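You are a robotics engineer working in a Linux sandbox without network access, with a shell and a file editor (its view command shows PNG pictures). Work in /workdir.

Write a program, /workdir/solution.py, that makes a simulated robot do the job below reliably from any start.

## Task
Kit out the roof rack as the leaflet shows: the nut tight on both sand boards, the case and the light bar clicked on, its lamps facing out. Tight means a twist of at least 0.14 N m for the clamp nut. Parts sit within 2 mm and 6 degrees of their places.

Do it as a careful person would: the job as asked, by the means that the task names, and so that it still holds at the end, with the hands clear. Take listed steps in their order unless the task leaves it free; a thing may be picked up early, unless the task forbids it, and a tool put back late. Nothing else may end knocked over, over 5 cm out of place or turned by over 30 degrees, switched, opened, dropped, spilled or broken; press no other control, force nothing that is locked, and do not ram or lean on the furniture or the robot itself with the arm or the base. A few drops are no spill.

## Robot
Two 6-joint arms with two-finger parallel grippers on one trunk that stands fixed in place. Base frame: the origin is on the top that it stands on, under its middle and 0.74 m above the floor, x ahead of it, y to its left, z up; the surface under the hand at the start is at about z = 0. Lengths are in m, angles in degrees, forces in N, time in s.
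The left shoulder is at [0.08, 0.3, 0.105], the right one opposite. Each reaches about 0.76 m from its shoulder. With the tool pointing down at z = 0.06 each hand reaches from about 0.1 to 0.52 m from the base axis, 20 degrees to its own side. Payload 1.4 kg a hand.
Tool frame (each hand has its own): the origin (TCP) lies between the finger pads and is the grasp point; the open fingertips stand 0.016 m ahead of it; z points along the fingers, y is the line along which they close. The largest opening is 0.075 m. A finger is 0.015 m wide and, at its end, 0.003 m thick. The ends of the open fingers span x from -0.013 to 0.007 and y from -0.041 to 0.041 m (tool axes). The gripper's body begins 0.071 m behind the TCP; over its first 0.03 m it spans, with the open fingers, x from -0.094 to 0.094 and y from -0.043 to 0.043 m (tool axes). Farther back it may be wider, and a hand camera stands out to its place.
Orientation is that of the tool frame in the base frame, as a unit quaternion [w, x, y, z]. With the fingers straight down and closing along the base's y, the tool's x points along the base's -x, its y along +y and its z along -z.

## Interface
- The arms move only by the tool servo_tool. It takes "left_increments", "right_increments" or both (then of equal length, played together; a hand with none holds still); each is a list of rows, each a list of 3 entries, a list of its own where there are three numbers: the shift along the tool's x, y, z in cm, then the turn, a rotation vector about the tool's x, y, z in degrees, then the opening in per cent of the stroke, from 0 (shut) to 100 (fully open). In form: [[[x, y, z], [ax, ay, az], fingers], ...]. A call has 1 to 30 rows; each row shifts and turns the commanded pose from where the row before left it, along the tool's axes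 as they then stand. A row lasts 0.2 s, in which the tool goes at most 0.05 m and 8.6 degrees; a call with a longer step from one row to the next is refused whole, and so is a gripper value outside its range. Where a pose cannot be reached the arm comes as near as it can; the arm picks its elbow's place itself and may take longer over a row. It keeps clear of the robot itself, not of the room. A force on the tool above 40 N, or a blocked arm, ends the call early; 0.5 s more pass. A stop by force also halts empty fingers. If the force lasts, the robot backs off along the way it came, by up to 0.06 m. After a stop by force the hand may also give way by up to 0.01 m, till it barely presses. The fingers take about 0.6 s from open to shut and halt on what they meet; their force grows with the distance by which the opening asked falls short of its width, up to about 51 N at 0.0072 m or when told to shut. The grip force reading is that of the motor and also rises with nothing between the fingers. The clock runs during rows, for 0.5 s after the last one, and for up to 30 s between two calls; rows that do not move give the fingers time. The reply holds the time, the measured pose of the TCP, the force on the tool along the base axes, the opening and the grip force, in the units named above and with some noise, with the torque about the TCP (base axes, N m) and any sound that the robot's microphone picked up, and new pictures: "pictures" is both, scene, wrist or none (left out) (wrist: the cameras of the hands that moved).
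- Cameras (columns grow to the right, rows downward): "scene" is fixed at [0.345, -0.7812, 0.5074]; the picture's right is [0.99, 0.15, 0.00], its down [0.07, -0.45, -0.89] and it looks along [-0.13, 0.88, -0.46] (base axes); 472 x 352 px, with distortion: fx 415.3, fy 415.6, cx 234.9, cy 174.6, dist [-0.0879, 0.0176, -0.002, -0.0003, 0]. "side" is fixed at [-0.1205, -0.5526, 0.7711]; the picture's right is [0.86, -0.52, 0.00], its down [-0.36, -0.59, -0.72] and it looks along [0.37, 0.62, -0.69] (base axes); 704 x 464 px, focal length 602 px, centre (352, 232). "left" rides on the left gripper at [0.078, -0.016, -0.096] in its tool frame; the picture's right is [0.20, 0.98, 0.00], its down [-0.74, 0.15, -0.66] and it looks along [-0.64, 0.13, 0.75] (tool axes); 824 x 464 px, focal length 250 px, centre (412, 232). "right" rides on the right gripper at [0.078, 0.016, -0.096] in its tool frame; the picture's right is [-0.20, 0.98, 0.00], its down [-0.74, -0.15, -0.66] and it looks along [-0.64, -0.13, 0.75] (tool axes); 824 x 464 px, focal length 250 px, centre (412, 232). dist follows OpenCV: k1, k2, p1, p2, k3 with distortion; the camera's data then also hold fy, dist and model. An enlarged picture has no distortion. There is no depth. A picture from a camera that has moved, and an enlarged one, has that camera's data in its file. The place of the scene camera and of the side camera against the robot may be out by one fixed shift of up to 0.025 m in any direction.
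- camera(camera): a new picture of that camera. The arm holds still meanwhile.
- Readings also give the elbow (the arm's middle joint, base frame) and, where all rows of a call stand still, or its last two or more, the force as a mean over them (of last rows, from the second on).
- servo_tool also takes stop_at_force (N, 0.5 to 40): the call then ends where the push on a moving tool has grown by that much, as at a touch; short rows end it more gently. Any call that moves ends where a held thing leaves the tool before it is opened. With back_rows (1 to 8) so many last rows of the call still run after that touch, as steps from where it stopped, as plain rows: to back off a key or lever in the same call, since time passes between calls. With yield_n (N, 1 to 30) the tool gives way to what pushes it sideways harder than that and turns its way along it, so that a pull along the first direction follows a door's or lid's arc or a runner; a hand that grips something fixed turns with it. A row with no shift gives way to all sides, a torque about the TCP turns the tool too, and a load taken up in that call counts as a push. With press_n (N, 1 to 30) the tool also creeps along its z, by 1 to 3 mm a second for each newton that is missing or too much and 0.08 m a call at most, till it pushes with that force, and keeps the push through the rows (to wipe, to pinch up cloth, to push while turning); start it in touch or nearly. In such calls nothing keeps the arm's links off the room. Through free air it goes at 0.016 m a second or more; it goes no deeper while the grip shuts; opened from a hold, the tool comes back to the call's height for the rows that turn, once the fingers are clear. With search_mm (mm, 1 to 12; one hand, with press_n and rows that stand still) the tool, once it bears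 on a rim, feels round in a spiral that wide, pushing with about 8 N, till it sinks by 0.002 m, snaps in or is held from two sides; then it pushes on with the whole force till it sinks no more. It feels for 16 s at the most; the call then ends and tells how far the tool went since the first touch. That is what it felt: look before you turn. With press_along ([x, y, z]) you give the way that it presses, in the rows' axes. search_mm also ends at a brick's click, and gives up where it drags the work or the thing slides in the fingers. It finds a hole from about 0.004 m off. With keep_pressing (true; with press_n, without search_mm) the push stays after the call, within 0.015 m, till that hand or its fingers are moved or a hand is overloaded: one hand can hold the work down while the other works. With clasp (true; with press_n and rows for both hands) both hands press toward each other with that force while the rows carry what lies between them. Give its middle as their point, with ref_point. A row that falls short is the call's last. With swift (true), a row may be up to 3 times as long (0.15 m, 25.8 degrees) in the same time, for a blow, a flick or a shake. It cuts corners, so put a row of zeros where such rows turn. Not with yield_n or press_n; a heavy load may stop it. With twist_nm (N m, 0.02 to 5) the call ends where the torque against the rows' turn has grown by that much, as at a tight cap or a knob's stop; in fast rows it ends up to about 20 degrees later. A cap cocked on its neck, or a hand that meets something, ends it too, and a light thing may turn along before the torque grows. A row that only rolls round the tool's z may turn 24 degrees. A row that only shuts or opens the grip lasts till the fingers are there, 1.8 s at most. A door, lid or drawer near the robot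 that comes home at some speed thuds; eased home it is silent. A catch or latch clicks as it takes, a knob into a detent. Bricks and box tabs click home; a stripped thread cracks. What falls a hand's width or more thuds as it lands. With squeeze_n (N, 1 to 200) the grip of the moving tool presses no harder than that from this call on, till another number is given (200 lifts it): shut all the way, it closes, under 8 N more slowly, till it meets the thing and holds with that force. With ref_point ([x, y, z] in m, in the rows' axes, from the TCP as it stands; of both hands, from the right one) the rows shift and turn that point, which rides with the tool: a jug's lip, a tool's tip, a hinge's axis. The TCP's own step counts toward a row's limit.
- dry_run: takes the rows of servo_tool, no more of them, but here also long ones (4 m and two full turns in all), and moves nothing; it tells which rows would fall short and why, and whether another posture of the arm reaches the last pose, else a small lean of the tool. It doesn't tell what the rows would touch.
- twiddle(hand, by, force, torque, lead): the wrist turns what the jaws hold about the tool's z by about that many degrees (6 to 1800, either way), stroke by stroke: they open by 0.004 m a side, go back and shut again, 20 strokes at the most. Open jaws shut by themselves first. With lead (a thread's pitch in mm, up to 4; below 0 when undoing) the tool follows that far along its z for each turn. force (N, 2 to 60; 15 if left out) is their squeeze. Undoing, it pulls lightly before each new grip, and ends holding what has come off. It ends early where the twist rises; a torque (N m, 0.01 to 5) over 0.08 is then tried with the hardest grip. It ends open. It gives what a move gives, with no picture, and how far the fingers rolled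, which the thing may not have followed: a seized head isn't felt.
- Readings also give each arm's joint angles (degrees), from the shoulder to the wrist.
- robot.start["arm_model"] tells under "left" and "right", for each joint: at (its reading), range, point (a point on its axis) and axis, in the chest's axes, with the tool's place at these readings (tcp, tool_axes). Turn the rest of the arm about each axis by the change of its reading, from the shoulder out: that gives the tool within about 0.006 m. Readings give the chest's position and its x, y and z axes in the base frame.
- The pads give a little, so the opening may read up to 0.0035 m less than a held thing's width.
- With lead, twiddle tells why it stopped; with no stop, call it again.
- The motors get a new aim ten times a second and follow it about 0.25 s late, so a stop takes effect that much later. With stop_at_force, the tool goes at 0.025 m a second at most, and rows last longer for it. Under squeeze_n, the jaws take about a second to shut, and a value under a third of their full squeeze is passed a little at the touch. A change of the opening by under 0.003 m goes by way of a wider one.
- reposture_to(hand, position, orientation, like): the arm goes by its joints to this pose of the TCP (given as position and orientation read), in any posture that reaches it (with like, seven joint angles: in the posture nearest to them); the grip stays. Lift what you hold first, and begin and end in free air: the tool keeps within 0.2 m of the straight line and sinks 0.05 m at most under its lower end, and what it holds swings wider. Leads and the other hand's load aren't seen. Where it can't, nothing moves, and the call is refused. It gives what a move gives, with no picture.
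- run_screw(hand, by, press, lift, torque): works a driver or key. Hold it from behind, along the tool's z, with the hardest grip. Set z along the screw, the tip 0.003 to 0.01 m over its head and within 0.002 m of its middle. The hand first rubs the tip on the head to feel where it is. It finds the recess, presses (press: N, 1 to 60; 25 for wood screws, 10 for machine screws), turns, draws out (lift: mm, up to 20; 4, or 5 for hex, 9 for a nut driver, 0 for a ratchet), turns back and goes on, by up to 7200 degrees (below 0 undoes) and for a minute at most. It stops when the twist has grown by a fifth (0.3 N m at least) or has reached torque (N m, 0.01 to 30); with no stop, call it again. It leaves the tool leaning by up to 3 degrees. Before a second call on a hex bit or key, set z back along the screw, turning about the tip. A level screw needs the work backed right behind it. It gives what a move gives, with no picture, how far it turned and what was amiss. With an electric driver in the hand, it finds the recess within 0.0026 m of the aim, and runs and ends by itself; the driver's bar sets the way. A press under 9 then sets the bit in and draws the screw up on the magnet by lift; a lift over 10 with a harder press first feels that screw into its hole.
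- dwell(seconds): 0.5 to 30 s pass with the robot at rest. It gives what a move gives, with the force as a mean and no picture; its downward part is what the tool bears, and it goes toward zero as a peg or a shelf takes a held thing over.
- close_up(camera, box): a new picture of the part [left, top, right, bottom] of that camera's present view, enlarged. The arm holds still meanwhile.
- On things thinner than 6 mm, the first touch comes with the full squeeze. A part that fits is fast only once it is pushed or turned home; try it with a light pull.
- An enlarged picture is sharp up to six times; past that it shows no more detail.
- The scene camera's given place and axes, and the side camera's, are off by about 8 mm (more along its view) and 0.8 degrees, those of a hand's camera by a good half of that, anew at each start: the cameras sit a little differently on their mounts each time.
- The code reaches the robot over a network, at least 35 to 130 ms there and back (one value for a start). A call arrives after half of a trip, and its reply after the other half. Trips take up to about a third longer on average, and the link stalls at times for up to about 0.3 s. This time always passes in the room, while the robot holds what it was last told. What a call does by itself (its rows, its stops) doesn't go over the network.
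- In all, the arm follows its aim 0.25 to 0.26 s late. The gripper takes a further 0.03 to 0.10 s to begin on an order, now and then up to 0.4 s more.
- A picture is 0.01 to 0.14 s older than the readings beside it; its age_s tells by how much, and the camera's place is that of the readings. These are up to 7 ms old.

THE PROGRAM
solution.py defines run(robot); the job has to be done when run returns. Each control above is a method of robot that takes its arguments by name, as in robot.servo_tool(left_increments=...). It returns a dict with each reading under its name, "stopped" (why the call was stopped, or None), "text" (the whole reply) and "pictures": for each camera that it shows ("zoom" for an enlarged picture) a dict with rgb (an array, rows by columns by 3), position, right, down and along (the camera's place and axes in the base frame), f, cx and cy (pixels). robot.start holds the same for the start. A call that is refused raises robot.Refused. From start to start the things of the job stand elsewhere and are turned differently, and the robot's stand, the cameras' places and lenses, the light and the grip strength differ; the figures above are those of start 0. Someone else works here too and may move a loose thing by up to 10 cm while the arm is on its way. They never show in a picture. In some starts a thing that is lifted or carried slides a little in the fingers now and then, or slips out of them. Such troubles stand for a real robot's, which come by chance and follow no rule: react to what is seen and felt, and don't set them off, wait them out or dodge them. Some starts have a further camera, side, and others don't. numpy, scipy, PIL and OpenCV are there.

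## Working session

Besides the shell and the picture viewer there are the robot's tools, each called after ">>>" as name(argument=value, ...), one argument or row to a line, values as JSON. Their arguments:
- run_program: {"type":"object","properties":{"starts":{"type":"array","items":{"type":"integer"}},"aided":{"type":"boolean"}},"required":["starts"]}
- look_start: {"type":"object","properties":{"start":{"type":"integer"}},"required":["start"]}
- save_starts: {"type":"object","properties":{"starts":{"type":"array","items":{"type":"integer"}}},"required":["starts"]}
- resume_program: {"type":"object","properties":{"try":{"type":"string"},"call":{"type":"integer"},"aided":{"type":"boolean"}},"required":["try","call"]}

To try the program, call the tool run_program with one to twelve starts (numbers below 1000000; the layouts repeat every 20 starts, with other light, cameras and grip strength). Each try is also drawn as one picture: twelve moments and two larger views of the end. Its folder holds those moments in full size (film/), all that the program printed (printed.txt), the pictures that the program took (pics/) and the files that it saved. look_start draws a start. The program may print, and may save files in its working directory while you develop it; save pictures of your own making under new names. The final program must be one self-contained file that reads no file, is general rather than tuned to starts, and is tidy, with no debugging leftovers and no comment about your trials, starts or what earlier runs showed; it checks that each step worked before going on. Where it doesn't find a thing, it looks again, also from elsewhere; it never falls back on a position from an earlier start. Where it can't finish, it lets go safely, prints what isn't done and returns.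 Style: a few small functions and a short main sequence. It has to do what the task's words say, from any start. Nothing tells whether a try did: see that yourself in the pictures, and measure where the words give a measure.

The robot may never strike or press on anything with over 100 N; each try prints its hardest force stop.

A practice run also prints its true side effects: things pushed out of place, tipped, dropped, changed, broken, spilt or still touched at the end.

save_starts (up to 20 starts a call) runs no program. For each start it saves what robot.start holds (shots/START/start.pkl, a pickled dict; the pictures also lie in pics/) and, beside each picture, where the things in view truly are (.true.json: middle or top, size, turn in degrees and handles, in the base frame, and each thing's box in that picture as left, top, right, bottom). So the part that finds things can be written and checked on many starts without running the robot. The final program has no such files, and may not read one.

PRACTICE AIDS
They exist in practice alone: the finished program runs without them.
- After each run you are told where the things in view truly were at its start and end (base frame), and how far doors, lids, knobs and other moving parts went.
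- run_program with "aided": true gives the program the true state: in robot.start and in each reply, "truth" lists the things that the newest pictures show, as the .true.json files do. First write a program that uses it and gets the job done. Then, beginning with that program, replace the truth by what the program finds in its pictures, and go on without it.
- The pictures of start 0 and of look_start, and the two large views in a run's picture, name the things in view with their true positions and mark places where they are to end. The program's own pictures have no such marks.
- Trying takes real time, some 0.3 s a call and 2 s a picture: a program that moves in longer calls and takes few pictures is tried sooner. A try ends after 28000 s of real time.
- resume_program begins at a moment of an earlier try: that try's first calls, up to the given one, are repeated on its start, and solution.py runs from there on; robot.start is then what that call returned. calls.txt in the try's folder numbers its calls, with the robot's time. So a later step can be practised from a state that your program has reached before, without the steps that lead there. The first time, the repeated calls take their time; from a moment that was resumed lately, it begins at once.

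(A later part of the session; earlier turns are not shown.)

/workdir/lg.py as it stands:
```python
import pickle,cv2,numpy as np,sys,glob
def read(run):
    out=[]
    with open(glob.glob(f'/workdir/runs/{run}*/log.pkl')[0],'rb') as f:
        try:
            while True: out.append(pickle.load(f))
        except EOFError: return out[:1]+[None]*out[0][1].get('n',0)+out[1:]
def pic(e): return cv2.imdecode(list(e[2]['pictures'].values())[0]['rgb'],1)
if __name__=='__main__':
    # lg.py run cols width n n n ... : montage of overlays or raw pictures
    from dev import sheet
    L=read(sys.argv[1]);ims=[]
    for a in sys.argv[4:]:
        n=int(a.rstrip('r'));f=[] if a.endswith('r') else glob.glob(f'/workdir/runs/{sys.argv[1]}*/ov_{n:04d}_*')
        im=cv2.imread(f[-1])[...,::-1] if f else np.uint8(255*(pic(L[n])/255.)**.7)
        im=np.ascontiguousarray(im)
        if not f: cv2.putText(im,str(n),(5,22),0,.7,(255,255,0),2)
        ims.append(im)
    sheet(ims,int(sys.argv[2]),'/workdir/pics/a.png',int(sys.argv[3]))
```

>>> run_program(
  starts=[61,62,63,64,65,66,67,69],
)

```text
start 61: the program ran to its end; ended at 385 s after 196 calls; force stops 0; side effects: none; picture: runs/023_start61/film.png
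truly, at the start (base frame, m): sand board middle [0.359, 0.194, 0.017], turned 24.0 degrees; sand board middle [0.383, 0.141, 0.017], turned 24.0 degrees; model jerry can middle [0.123, -0.074, 0.024], turned -71.0 degrees; model jerry can middle [0.176, -0.122, 0.024], turned -145.0 degrees; model extinguisher middle [0.321, -0.295, 0.022], turned -17.0 degrees; model cool box middle [0.168, -0.294, 0.016], turned 161.0 degrees; clamp nut middle [0.212, 0.04, 0.006], turned -69.0 degrees; model cargo case middle [0.458, -0.079, 0.015], turned 71.0 degrees; light bar middle [0.582, 0.203, 0.011], turned -52.0 degrees; spur gear middle [0.351, 0.322, 0.02], turned -90.0 degrees; input gear middle [0.351, 0.398, 0.032], turned -90.0 degrees; gear block middle [0.313, 0.36, 0.006], turned -90.0 degrees; output gear middle [0.275, 0.322, 0.027], turned -90.0 degrees; board rest middle [0.371, 0.167, 0.007], turned 24.0 degrees; thumb nut middle [0.423, 0.43, 0.006], turned -90.0 degrees; idler gear middle [0.275, 0.398, 0.027], turned -90.0 degrees
truly, at the end (base frame, m): sand board middle [0.287, -0.064, 0.037], turned -90.0 degrees; sand board middle [0.288, -0.064, 0.043], turned -90.0 degrees; model jerry can middle [0.123, -0.074, 0.024], turned -71.0 degrees; model jerry can middle [0.176, -0.122, 0.024], turned -145.0 degrees; model extinguisher middle [0.321, -0.295, 0.022], turned -17.0 degrees; model cool box middle [0.168, -0.294, 0.016], turned 161.0 degrees; clamp nut middle [0.212, 0.04, 0.006], turned -69.0 degrees; model cargo case middle [0.458, -0.079, 0.015], turned 71.0 degrees; light bar middle [0.582, 0.203, 0.011], turned -52.0 degrees; idler gear middle [0.275, 0.398, 0.027], turned -90.0 degrees; input gear middle [0.351, 0.398, 0.032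], turned -90.0 degrees; gear block middle [0.313, 0.36, 0.006], turned -90.0 degrees; top plate middle [0.405, 0.56, 0.005], turned -87.0 degrees; output gear middle [0.275, 0.322, 0.027], turned -90.0 degrees; thumb nut middle [0.423, 0.43, 0.006], turned -90.0 degrees; spur gear middle [0.351, 0.322, 0.02], turned -90.0 degrees
the second sand board does not sit in its place
the second sand board is out of reach
the second sand board is out of reach
the second sand board is out of reach
the second sand board is out of reach
the second sand board is out of reach
the second sand board is out of reach
the second sand board is out of reach
the second sand board is out of reach
the second sand board is out of reach
Not done: second sand board, clamp nut, light bar, cargo case, cool box, green jerry can, red jerry can, extinguisher

start 62: the program ran to its end; ended at 949 s after 511 calls; force stops 0; side effects: none; picture: runs/023_start62/film.png
truly, at the start (base frame, m): sand board middle [0.26, 0.261, 0.017], turned -5.0 degrees; sand board middle [0.256, 0.204, 0.017], turned -5.0 degrees; model jerry can middle [0.095, -0.123, 0.024], turned -157.0 degrees; model jerry can middle [-0.069, -0.139, 0.024], turned -109.0 degrees; model extinguisher middle [0.375, 0.007, 0.022], turned -66.0 degrees; clamp nut middle [0.117, 0.151, 0.006], turned 61.0 degrees; model cargo case middle [0.271, -0.287, 0.015], turned 95.0 degrees; light bar middle [0.372, 0.189, 0.011], turned -19.0 degrees; board rest middle [0.258, 0.232, 0.007], turned -5.0 degrees; spur gear middle [0.251, 0.422, 0.02], turned -90.0 degrees; input gear middle [0.251, 0.498, 0.032], turned -90.0 degrees; thumb nut middle [0.323, 0.53, 0.006], turned -90.0 degrees; gear block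 middle [0.213, 0.46, 0.006], turned -90.0 degrees; output gear middle [0.175, 0.422, 0.027], turned -90.0 degrees; idler gear middle [0.175, 0.498, 0.027], turned -90.0 degrees; roof rack leaflet middle [0.52, -0.002, 0.133], turned -88.0 degrees
truly, at the end (base frame, m): sand board middle [0.188, 0.036, 0.043], turned -90.0 degrees; sand board middle [0.188, 0.036, 0.037], turned -90.0 degrees; model jerry can middle [0.18, -0.079, 0.053], turned -90.0 degrees; model jerry can middle [0.224, -0.079, 0.053], turned -90.0 degrees; model extinguisher middle [0.278, -0.083, 0.051], turned -90.0 degrees; model cool box middle [0.266, -0.021, 0.045], turned 90.0 degrees; clamp nut middle [0.188, 0.035, 0.052], turned -77.0 degrees; model cargo case middle [0.266, 0.06, 0.044], turned 90.0 degrees; light bar middle [0.23, 0.127, 0.04], turned -90.0 degrees; input gear middle [0.251, 0.498, 0.032], turned -90.0 degrees; idler gear middle [0.175, 0.498, 0.027], turned -90.0 degrees; gear block middle [0.213, 0.46, 0.006], turned -90.0 degrees; output gear middle [0.175, 0.422, 0.027], turned -90.0 degrees; spur gear middle [0.251, 0.422, 0.02], turned -90.0 degrees; thumb nut middle [0.323, 0.53, 0.006], turned -90.0 degrees; top plate middle [0.305, 0.66, 0.005], turned -87.0 degrees
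the right arm has no free way
The rack is kitted out.

start 63: the program ran to its end; ended at 940 s after 510 calls; force stops 0; side effects: none; picture: runs/023_start63/film.png
truly, at the start (base frame, m): sand board middle [0.258, 0.304, 0.017], turned 10.0 degrees; sand board middle [0.268, 0.247, 0.017], turned 10.0 degrees; model jerry can middle [0.252, -0.266, 0.024], turned -126.0 degrees; model jerry can middle [0.142, -0.138, 0.024], turned -113.0 degrees; model extinguisher middle [0.469, -0.271, 0.022], turned 74.0 degrees; model cool box middle [0.146, -0.241, 0.016], turned -107.0 degrees; clamp nut middle [0.207, 0.103, 0.006], turned -26.0 degrees; model cargo case middle [0.369, -0.217, 0.015], turned -170.0 degrees; light bar middle [0.436, 0.184, 0.011], turned -153.0 degrees; spur gear middle [0.351, 0.422, 0.02], turned -90.0 degrees; board rest middle [0.263, 0.276, 0.007], turned 10.0 degrees; output gear middle [0.275, 0.422, 0.027], turned -90.0 degrees; gear block middle [0.313, 0.46, 0.006], turned -90.0 degrees; input gear middle [0.351, 0.498, 0.032], turned -90.0 degrees; idler gear middle [0.275, 0.498, 0.027], turned -90.0 degrees; thumb nut middle [0.423, 0.53, 0.006], turned -90.0 degrees
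truly, at the end (base frame, m): sand board middle [0.288, 0.035, 0.043], turned -90.0 degrees; sand board middle [0.288, 0.034, 0.037], turned -90.0 degrees; model jerry can middle [0.28, -0.078, 0.053], turned -90.0 degrees; model jerry can middle [0.324, -0.079, 0.053], turned -90.0 degrees; model extinguisher middle [0.378, -0.083, 0.051], turned -90.0 degrees; model cool box middle [0.366, -0.021, 0.045], turned -90.0 degrees; clamp nut middle [0.288, 0.035, 0.052], turned -113.0 degrees; model cargo case middle [0.366, 0.06, 0.044], turned -90.0 degrees; light bar middle [0.33, 0.127, 0.04], turned -90.0 degrees; idler gear middle [0.275, 0.498, 0.027], turned -90.0 degrees; output gear middle [0.275, 0.422, 0.027], turned -90.0 degrees; input gear middle [0.351, 0.498, 0.032], turned -90.0 degrees; gear block middle [0.313, 0.46, 0.006], turned -90.0 degrees; spur gear middle [0.351, 0.422, 0.02], turned -90.0 degrees; thumb nut middle [0.423, 0.53, 0.006], turned -90.0 degrees; top plate middle [0.405, 0.66, 0.005], turned -87.0 degrees
The rack is kitted out.

start 64: the program ran to its end; ended at 3003 s after 1452 calls; force stops 0; side effects: none; picture: runs/023_start64/film.png
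truly, at the start (base frame, m): sand board middle [0.292, 0.288, 0.017], turned -19.0 degrees; sand board middle [0.273, 0.234, 0.017], turned -19.0 degrees; model jerry can middle [0.283, -0.189, 0.024], turned 136.0 degrees; model jerry can middle [0.239, -0.319, 0.024], turned -129.0 degrees; model extinguisher middle [0.468, -0.135, 0.022], turned 80.0 degrees; model cool box middle [0.148, -0.273, 0.016], turned -68.0 degrees; clamp nut middle [0.132, 0.167, 0.006], turned -43.0 degrees; model cargo case middle [0.407, -0.242, 0.015], turned 76.0 degrees; light bar middle [0.448, 0.176, 0.011], turned -161.0 degrees; board rest middle [0.282, 0.261, 0.007], turned -19.0 degrees; spur gear middle [0.351, 0.422, 0.02], turned -90.0 degrees; output gear middle [0.275, 0.422, 0.027], turned -90.0 degrees; gear block middle [0.313, 0.46, 0.006], turned -90.0 degrees; input gear middle [0.351, 0.498, 0.032], turned -90.0 degrees; idler gear middle [0.275, 0.498, 0.027], turned -90.0 degrees; thumb nut middle [0.423, 0.53, 0.006], turned -90.0 degrees
truly, at the end (base frame, m): sand board middle [0.289, 0.034, 0.043], turned -90.0 degrees; sand board middle [0.288, 0.036, 0.037], turned -90.0 degrees; model jerry can middle [0.283, -0.189, 0.024], turned 136.0 degrees; model jerry can middle [0.239, -0.319, 0.024], turned -129.0 degrees; model extinguisher middle [0.468, -0.135, 0.022], turned 80.0 degrees; model cool box middle [0.364, -0.021, 0.048], turned -90.0 degrees; clamp nut middle [0.288, 0.035, 0.052], turned 171.0 degrees; model cargo case middle [0.366, 0.06, 0.044], turned 90.0 degrees; light bar middle [0.33, 0.127, 0.04], turned -90.0 degrees; idler gear middle [0.275, 0.498, 0.027], turned -90.0 degrees; output gear middle [0.275, 0.422, 0.027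], turned -90.0 degrees; input gear middle [0.351, 0.498, 0.032], turned -90.0 degrees; gear block middle [0.313, 0.46, 0.006], turned -90.0 degrees; spur gear middle [0.351, 0.422, 0.02], turned -90.0 degrees; thumb nut middle [0.423, 0.53, 0.006], turned -90.0 degrees; orange t-shirt middle [0.2, -0.753, 0.026]
the cool box does not sit in its place
the cool box was not found
the cool box was not found
the cool box was not found
the cool box was not found
the cool box was not found
the cool box was not found
the cool box was not found
the cool box was not found
Not done: cool box, green jerry can, red jerry can, extinguisher

start 65: the program ran to its end; ended at 932 s after 467 calls; force stops 0; side effects: none; picture: runs/023_start65/film.png
truly, at the start (base frame, m): sand board middle [0.172, -0.045, 0.017], turned -24.0 degrees; sand board middle [0.149, -0.098, 0.017], turned -24.0 degrees; model jerry can middle [0.216, -0.54, 0.024], turned -79.0 degrees; model jerry can middle [0.436, -0.468, 0.024], turned 13.0 degrees; model extinguisher middle [0.483, -0.269, 0.022], turned -101.0 degrees; model cool box middle [0.127, -0.455, 0.016], turned 50.0 degrees; clamp nut middle [0.381, -0.078, 0.006], turned -12.0 degrees; model cargo case middle [0.314, -0.499, 0.015], turned 6.0 degrees; light bar middle [0.427, 0.023, 0.011], turned -137.0 degrees; top plate middle [0.405, 0.36, 0.005], turned -87.0 degrees; thumb nut middle [0.423, 0.23, 0.006], turned -90.0 degrees; input gear middle [0.351, 0.198, 0.032], turned -90.0 degrees; idler gear middle [0.275, 0.198, 0.027], turned -90.0 degrees; gear block middle [0.313, 0.16, 0.006], turned -90.0 degrees; gearbox leaflet middle [0.594, 0.36, 0.133], turned -90.0 degrees; spur gear middle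 [0.351, 0.122, 0.02], turned -90.0 degrees
truly, at the end (base frame, m): sand board middle [0.288, -0.264, 0.043], turned 90.0 degrees; sand board middle [0.288, -0.264, 0.037], turned 90.0 degrees; model jerry can middle [0.28, -0.379, 0.053], turned -90.0 degrees; model jerry can middle [0.324, -0.379, 0.053], turned -90.0 degrees; model extinguisher middle [0.378, -0.383, 0.051], turned -90.0 degrees; model cool box middle [0.366, -0.321, 0.045], turned 90.0 degrees; clamp nut middle [0.288, -0.265, 0.052], turned -154.0 degrees; model cargo case middle [0.366, -0.24, 0.044], turned 90.0 degrees; light bar middle [0.33, -0.173, 0.04], turned -90.0 degrees; bearing board middle [0.31, 0.56, 0.008], turned -90.0 degrees; top plate middle [0.405, 0.36, 0.005], turned -87.0 degrees; idler gear middle [0.275, 0.198, 0.027], turned -90.0 degrees; thumb nut middle [0.423, 0.23, 0.006], turned -90.0 degrees; gearbox leaflet middle [0.594, 0.36, 0.133], turned -90.0 degrees; gear block middle [0.313, 0.16, 0.006], turned -90.0 degrees; output gear middle [0.275, 0.122, 0.027], turned -90.0 degrees
The rack is kitted out.

start 66: the program ran to its end; ended at 1013 s after 521 calls; force stops 0; side effects: none; picture: runs/023_start66/film.png
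truly, at the start (base frame, m): sand board middle [0.322, 0.272, 0.017], turned -10.0 degrees; sand board middle [0.312, 0.214, 0.017], turned -10.0 degrees; model jerry can middle [0.077, -0.114, 0.024], turned 79.0 degrees; model jerry can middle [0.423, -0.189, 0.024], turned -39.0 degrees; model extinguisher middle [0.234, -0.19, 0.022], turned -40.0 degrees; model cool box middle [0.435, -0.294, 0.016], turned 28.0 degrees; clamp nut middle [0.435, 0.216, 0.006], turned 88.0 degrees; model cargo case middle [0.341, -0.237, 0.015], turned -89.0 degrees; light bar middle [0.561, 0.266, 0.011], turned 93.0 degrees; board rest middle [0.317, 0.243, 0.007], turned -10.0 degrees; spur gear middle [0.351, 0.422, 0.02], turned -90.0 degrees; output gear middle [0.275, 0.422, 0.027], turned -90.0 degrees; gear block middle [0.313, 0.46, 0.006], turned -90.0 degrees; input gear middle [0.351, 0.498, 0.032], turned -90.0 degrees; idler gear middle [0.275, 0.498, 0.027], turned -90.0 degrees; thumb nut middle [0.423, 0.53, 0.006], turned -90.0 degrees
truly, at the end (base frame, m): sand board middle [0.288, 0.035, 0.043], turned -90.0 degrees; sand board middle [0.288, 0.035, 0.037], turned -90.0 degrees; model jerry can middle [0.077, -0.114, 0.024], turned 79.0 degrees; model jerry can middle [0.423, -0.189, 0.024], turned -39.0 degrees; model extinguisher middle [0.234, -0.19, 0.022], turned -40.0 degrees; model cool box middle [0.435, -0.294, 0.016], turned 28.0 degrees; clamp nut middle [0.288, 0.035, 0.052], turned -156.0 degrees; model cargo case middle [0.341, -0.237, 0.015], turned -89.0 degrees; light bar middle [0.561, 0.266, 0.011], turned 93.0 degrees; board rest middle [0.317, 0.243, 0.007], turned -10.0 degrees; orange t-shirt middle [0.2, -0.753, 0.026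]; spur gear middle [0.351, 0.422, 0.02], turned -90.0 degrees; roof rack leaflet middle [0.591, -0.029, 0.133], turned -84.0 degrees; thumb nut middle [0.423, 0.53, 0.006], turned -90.0 degrees; input gear middle [0.351, 0.498, 0.032], turned -90.0 degrees; gear block middle [0.313, 0.46, 0.006], turned -90.0 degrees
the second sand board does not sit in its place
the second sand board does not sit in its place
the light bar is no longer there
the light bar is no longer there
the light bar is no longer there
the light bar is no longer there
the light bar is no longer there
the light bar is no longer there
the light bar is no longer there
the light bar is no longer there
the light bar is no longer there
the light bar is no longer there
Not done: light bar, cargo case, cool box, green jerry can, red jerry can, extinguisher

start 67: the program ran to its end; ended at 334 s after 172 calls; force stops 0; side effects: none; picture: runs/023_start67/film.png
truly, at the start (base frame, m): sand board middle [0.202, 0.172, 0.017], turned -12.0 degrees; sand board middle [0.19, 0.115, 0.017], turned -12.0 degrees; model jerry can middle [0.141, -0.077, 0.024], turned 109.0 degrees; model jerry can middle [0.395, -0.291, 0.024], turned 94.0 degrees; model extinguisher middle [0.149, -0.18, 0.022], turned -163.0 degrees; model cool box middle [0.317, -0.318, 0.016], turned -2.0 degrees; clamp nut middle [0.159, 0.043, 0.006], turned -121.0 degrees; model cargo case middle [0.354, -0.415, 0.015], turned 89.0 degrees; light bar middle [0.478, 0.266, 0.011], turned 145.0 degrees; spur gear middle [0.351, 0.322, 0.02], turned -90.0 degrees; input gear middle [0.351, 0.398, 0.032], turned -90.0 degrees; gear block middle [0.313, 0.36, 0.006], turned -90.0 degrees; output gear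 middle [0.275, 0.322, 0.027], turned -90.0 degrees; thumb nut middle [0.423, 0.43, 0.006], turned -90.0 degrees; idler gear middle [0.275, 0.398, 0.027], turned -90.0 degrees; board rest middle [0.196, 0.143, 0.007], turned -12.0 degrees
truly, at the end (base frame, m): sand board middle [0.324, -0.065, 0.032], turned -87.0 degrees; sand board middle [0.288, -0.064, 0.037], turned 90.0 degrees; model jerry can middle [0.141, -0.077, 0.024], turned 109.0 degrees; model jerry can middle [0.395, -0.291, 0.024], turned 94.0 degrees; model extinguisher middle [0.149, -0.18, 0.022], turned -163.0 degrees; model cool box middle [0.317, -0.318, 0.016], turned -2.0 degrees; clamp nut middle [0.159, 0.043, 0.006], turned -121.0 degrees; model cargo case middle [0.354, -0.415, 0.015], turned 89.0 degrees; light bar middle [0.478, 0.266, 0.011], turned 145.0 degrees; idler gear middle [0.275, 0.398, 0.027], turned -90.0 degrees; input gear middle [0.351, 0.398, 0.032], turned -90.0 degrees; gear block middle [0.313, 0.36, 0.006], turned -90.0 degrees; top plate middle [0.405, 0.56, 0.005], turned -87.0 degrees; output gear middle [0.275, 0.322, 0.027], turned -90.0 degrees; thumb nut middle [0.423, 0.43, 0.006], turned -90.0 degrees; spur gear middle [0.351, 0.322, 0.02], turned -90.0 degrees
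the second sand board slipped out of the fingers
the second sand board is out of reach
the second sand board is out of reach
the second sand board is out of reach
the second sand board is out of reach
the second sand board is out of reach
the second sand board is out of reach
the second sand board is out of reach
the second sand board is out of reach
the second sand board is out of reach
Not done: second sand board, clamp nut, light bar, cargo case, cool box, green jerry can, red jerry can, extinguisher

start 69: the program ran to its end; ended at 869 s after 463 calls; force stops 0; side effects: none; picture: runs/023_start69/film.png
truly, at the start (base frame, m): sand board middle [0.269, 0.284, 0.017], turned 21.0 degrees; sand board middle [0.29, 0.23, 0.017], turned 21.0 degrees; model jerry can middle [0.404, -0.291, 0.024], turned -13.0 degrees; model jerry can middle [0.141, -0.043, 0.024], turned -12.0 degrees; model extinguisher middle [0.253, -0.185, 0.022], turned -127.0 degrees; model cool box middle [0.264, -0.295, 0.016], turned -100.0 degrees; clamp nut middle [0.414, 0.2, 0.006], turned 20.0 degrees; model cargo case middle [0.395, -0.224, 0.015], turned 10.0 degrees; light bar middle [0.517, 0.335, 0.011], turned -63.0 degrees; board rest middle [0.28, 0.257, 0.007], turned 21.0 degrees; spur gear middle [0.351, 0.422, 0.02], turned -90.0 degrees; output gear middle [0.275, 0.422, 0.027], turned -90.0 degrees; gear block middle [0.313, 0.46, 0.006], turned -90.0 degrees; input gear middle [0.351, 0.498, 0.032], turned -90.0 degrees; idler gear middle [0.275, 0.498, 0.027], turned -90.0 degrees; thumb nut middle [0.423, 0.53, 0.006], turned -90.0 degrees
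truly, at the end (base frame, m): sand board middle [0.288, 0.034, 0.043], turned -90.0 degrees; sand board middle [0.288, 0.034, 0.037], turned -90.0 degrees; model jerry can middle [0.28, -0.079, 0.053], turned -90.0 degrees; model jerry can middle [0.324, -0.079, 0.053], turned -90.0 degrees; model extinguisher middle [0.378, -0.083, 0.051], turned -90.0 degrees; model cool box middle [0.366, -0.021, 0.045], turned -91.0 degrees; clamp nut middle [0.288, 0.035, 0.052], turned 46.0 degrees; model cargo case middle [0.366, 0.06, 0.044], turned 90.0 degrees; light bar middle [0.33, 0.127, 0.04], turned -90.0 degrees; idler gear middle [0.275, 0.498, 0.027], turned -90.0 degrees; output gear middle [0.275, 0.422, 0.027], turned -90.0 degrees; input gear middle [0.351, 0.498, 0.032], turned -90.0 degrees; gear block middle [0.313, 0.46, 0.006], turned -90.0 degrees; spur gear middle [0.351, 0.422, 0.02], turned -90.0 degrees; top plate middle [0.405, 0.66, 0.005], turned -87.0 degrees; orange t-shirt middle [0.2, -0.753, 0.026]
The rack is kitted out.
```

```bash
cd /workdir; awk 'NR%5==1' mon.txt | head -12; for s in 61 62 63 64 65 66 67 69; do tail -1 runs/023_start$s/log.txt; done; cat > part.sh <<'EOF'
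#!/bin/bash
# part.sh run from to [width]
awk -F'[][|]' -v a=$2 -v b=$3 '$2>=a && $2<=b' runs/$1*/log.txt | grep -v " move " | sed -e 's/|[0-9]*s\]/]/' -e 's/  */ /g' -e 's/| stopped: None |//' -e 's/CALL servo_tool//' -e 's/array//g' -e 's/; the commanded pose is now the measured one//g' | cut -c1-${4:-150}
EOF
chmod +x part.sh; grep -n "MOUNT\|  !" runs/023_start61/log.txt | head -6;  grep "MOUNT\|  !" runs/023_start66/log.txt | head -16; grep "MOUNT\|  !" runs/023_start67/log.txt | head -6;  grep "MOUNT\|  !" runs/023_start64/log.txt | sed -n 6,12p
```

```text
00:40:44 342 3644 0.85 24:python3.13 12:process_api 11:python3.13 
00:50:58 1947 2040 14.37 257:python3.13 253:python3.13 250:python3.13 
01:00:59 1761 2226 2.81 255:python3.13 244:python3.13 240:python3.13 
01:10:59 1479 2507 1.30 256:python3.13 244:python3.13 240:python3.13 
01:20:59 542 3444 0.24 224:python3.13 24:python3.13 16:python3.13 
01:31:00 552 3434 0.42 226:python3.13 24:python3.13 16:python3.13 
01:41:00 535 3451 0.53 209:python3.13 24:python3.13 16:python3.13 
01:51:00 564 3422 0.51 229:python3.13 24:python3.13 16:python3.13 
02:01:00 561 3425 0.30 234:python3.13 24:python3.13 16:python3.13 
[196|1331s] END 385.1
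[511|2147s] END 948.8
[510|2120s] END 940.1
[1452|4916s] END 3003.3
[467|1992s] END 932.2
[521|2159s] END 1013.3
[172|1199s] END 333.6
[463|1969s] END 868.7
11:[56|864s] #### MOUNT first sand board
57:[92|1017s] #### MOUNT second sand board
95:[122|1126s]   ! check the second sand board does not sit in its place
97:[122|1126s] #### MOUNT second sand board
104:[126|1139s] #### MOUNT second sand board
113:[173|1259s] #### MOUNT second sand board
[56|817s] #### MOUNT first sand board
[92|938s] #### MOUNT second sand board
[123|1053s]   ! check the second sand board does not sit in its place
[123|1053s] #### MOUNT second sand board
[164|1166s]   ! check the second sand board does not sit in its place
[164|1166s] #### MOUNT second sand board
[290|1490s] #### MOUNT clamp nut
[469|1889s] #### MOUNT light bar
[474|1914s]   ! pick the light bar is no longer there
[474|1914s] #### MOUNT light bar
[479|1942s]   ! pick the light bar is no longer there
[479|1942s] #### MOUNT light bar
[484|1971s]   ! pick the light bar is no longer there
[484|1971s] #### MOUNT light bar
[489|2004s]   ! pick the light bar is no longer there
[489|2004s] #### MOUNT light bar
[56|826s] #### MOUNT first sand board
[86|947s] #### MOUNT second sand board
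[100|1007s]   ! travel the second sand board slipped out of the fingers
[100|1007s]   ! seat the second sand board slipped out of the fingers
[100|1007s] #### MOUNT second sand board
[146|1141s] #### MOUNT second sand board
[342|1595s] #### MOUNT cool box
[365|1686s] #### MOUNT cool box
[424|1843s]   ! check the cool box does not sit in its place
[424|1843s] #### MOUNT cool box
[554|2284s]   ! find the cool box was not found
[554|2284s] #### MOUNT cool box
[682|2672s]   ! find the cool box was not found
```

```bash
cd /workdir; ./part.sh 023_start61 112 126 120; ./part.sh 023_start66 120 123 120;  ./part.sh 023_start66 161 164 120; ./part.sh 023_start66 469 474 170; python3 lg.py 023_start61 3 600 122 121 126; cp pics/a.png pics/b.png; python3 lg.py 023_start66 3 600 123 164 472 474; python3 -c "
from PIL import Image
a,b=Image.open('pics/b.png'),Image.open('pics/a.png');c=Image.new('RGB',(a.width,a.height+b.height));c.paste(a,(0,0));c.paste(b,(0,a.height));c.save('pics/a.png')"
```

```text
 red jerry can [119.7 -77. -0.5 -0.2 0.4 107.5] 
[114] off [-0.3 0.1 -0.5 -0.2 0.1 0.2]
[115]  {'press_n': 5} t 245.8 [([0.2919, -0.0542, 0.0582], [2.1, -4.3, 6.6], -0.01, -30.2)]  
[116] load share 0.90 n 82 tool in part [ -3.1 0.2 17.2 0.1 -12.2 -0.2] w 31.4
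[117] rack share 0.85 n 342 [ 0.1 0.3 0. -0.1 -0.5 0.3] LOAD AT [-1.3 -0.2 1.1 -0.4 0. 0.3]
[117] = seat 
[118]  {'press_n': 1} t 249.3 [([0.2919, -0.0541, 0.0583], [0.4, -2.4, 4.8], 0.04, -30.2)]  
[121] rack share 0.83 n 399 [ 0.5 0.2 0.6 -0.2 -0.5 0.3]
[122] measure share 0.92 n 98 [286.9 -67.6 41.8 -0.7 -0.7 -91.7] True
[122] off [-3.2 -0.6 1.3 0.2 -0.4 -0.1]
[122] ! check the second sand board does not sit in its place
[122] = put_back 
[122] #### MOUNT second sand board
[126] measure share 1.00 n 49 [256.8 -42.5 0. -0. -0. 88.2] True
[126] = inspect True
[126] off [ 26.8 31.3 -40. -0. 0. 0.1]
[126] off [ -26.8 -31.3 -40. 0. 0. -179.9]
[126] PLAN second sand board [256.8 -42.5 0. -0. -0. 88.2] -inf None
[126] = put_back 
[126] #### MOUNT second sand board
[122] rack share 0.86 n 399 [-2.4 0.8 1.2 0.3 0.6 -0. ]
[123] measure share 0.91 n 102 [304.2 32.9 43.7 -0.1 -0.2 88.7] True
[123] off [ 3.5 0.3 2.5 -0.5 -0.6 0.2]
[123] ! check the second sand board does not sit in its place
[123] = put_back 
[123] #### MOUNT second sand board
[163] rack share 0.94 n 414 [ 0.2 0.3 0.4 -0. -0.6 0.1]
[164] measure share 0.94 n 103 [305. 30. 43.2 -1. 0.2 88.3] True
[164] off [-1.9 -0.1 2.8 -0.5 1.3 -0.3]
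[164] ! check the second sand board does not sit in its place
[164] = put_back 
[164] #### MOUNT second sand board
[469] measure share 0.98 n 80 [302.6 30.8 45.6 0. -0.3 148.4] True
[469] off [ 0. -0.8 -0.8 -0.2 -0. 0.1]
[469] = check 
[469] #### MOUNT light bar
[472] measure share 0.91 n 143 [ 580.7 255.3 1.2 -0.8 -3.4 -178.3] True
[472] = inspect True
[472] off [ 227.5 138.7 -28.8 -0.7 -3.4 -176.8]
[472] PLAN light bar [ 580.7 255.3 1.2 -0.8 -3.4 -178.3] 15.4 ('left', ([ 4. , -0. , 25.4, 34.3, -0. , 176.7]), ([230., 204., 0., 0., 0., 60.]))
[474] measure share 0.30 n 20 [ 595.4 254.6 7.5 -2.5 -3.5 -176.5] False
[474] ! pick the light bar is no longer there
[474] = put_back 
[474] #### MOUNT light bar
```

View /workdir/pics/a.png

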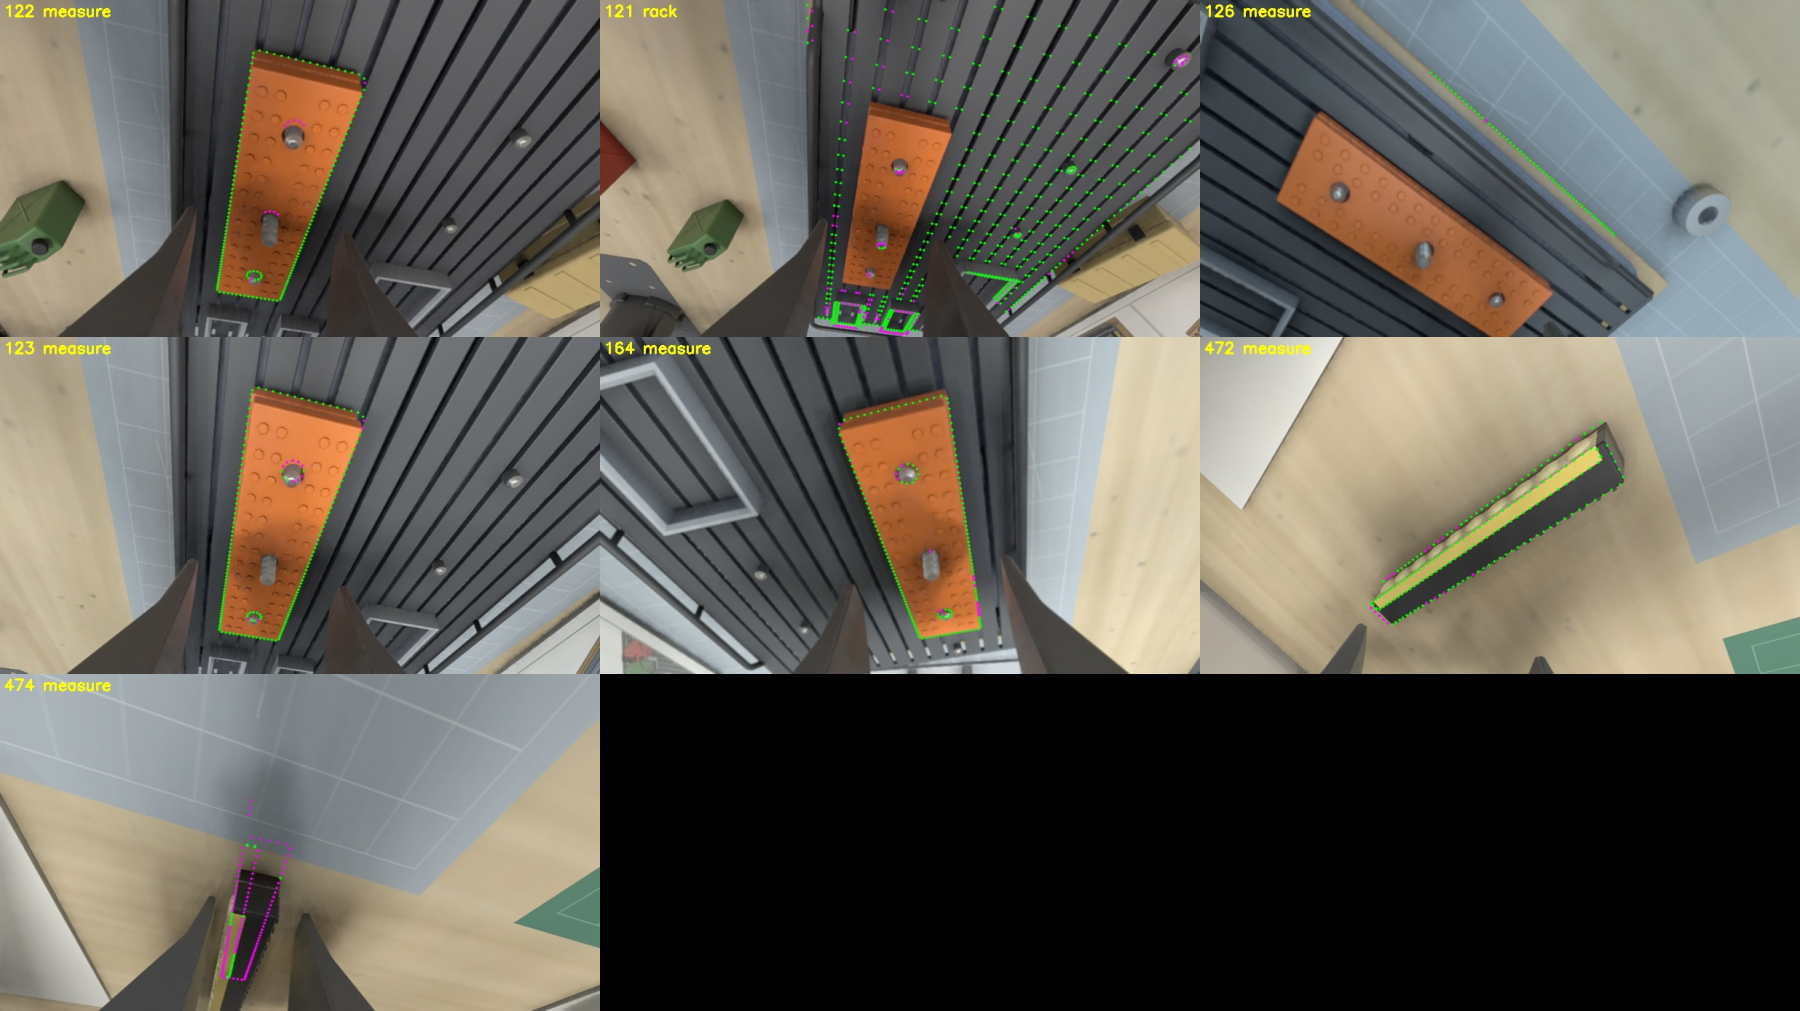

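```bash
cd /workdir; ls; wc -l src/*; cat build.sh part.sh
```

```text
__pycache__
ba0.py
bench.py
build.sh
cal9.pkl
cal_finger.py
cal_parts.py
cal_parts2.py
cal_rack.py
cal_rack2.py
calls.py
dev.py
devs.py
dry2.pkl
kin.py
lg.py
lib0.py
mon.sh
mon.txt
mont.py
o1.txt
o2.txt
old
part.sh
pics
probe2.pkl
prof.py
rackcal.pkl
rackcal2.pkl
rackcal3.pkl
rackfits.pkl
replay.py
roomfit.pkl
runs
shots
show.sh
solution.py
src
start0
t1.py
t10.py
t11.py
t12.py
t13.py
t14.py
t15.py
t16.py
t17.py
t18.py
t19.py
t2.py
t20.py
t21.py
t22.py
t23.py
t24.py
t25.py
t26.py
t27.py
t28.py
t29.py
t3.py
t30.py
t31.py
t32.py
t33.py
t34.py
t35.py
t36.py
t37.py
t38.py
t4.py
t5.py
t6.py
t7.py
t8.py
t9.py
tab.py
x_click.py
x_probe.py
x_survey.py
  172 src/a_geom.py
  203 src/b_vision.py
  153 src/c_models.py
  241 src/d_arm.py
  110 src/e_scene.py
  115 src/f_plan.py
  276 src/g_job.py
  148 src/z_dev.py
 1418 total
#!/bin/bash
# build.sh [dev [run snap [upto]]]: concatenates the sources into solution.py
cd /workdir; cat src/[a-h]_*.py > solution.py
if [ "$1" = dev ]; then cat src/z_dev.py >> solution.py
  [ -n "$2" ] && echo "_CFG.update(run='$(ls -d /workdir/runs/$2* | head -1)', snap=$3, upto=${4:-$3})" >> solution.py; fi
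python3 -c "import ast;ast.parse(open('/workdir/solution.py').read())"; wc -l solution.py
#!/bin/bash
# part.sh run from to [width]
awk -F'[][|]' -v a=$2 -v b=$3 '$2>=a && $2<=b' runs/$1*/log.txt | grep -v " move " | sed -e 's/|[0-9]*s\]/]/' -e 's/  */ /g' -e 's/| stopped: None |//' -e 's/CALL servo_tool//' -e 's/array//g' -e 's/; the commanded pose is now the measured one//g' | cut -c1-${4:-150}
```

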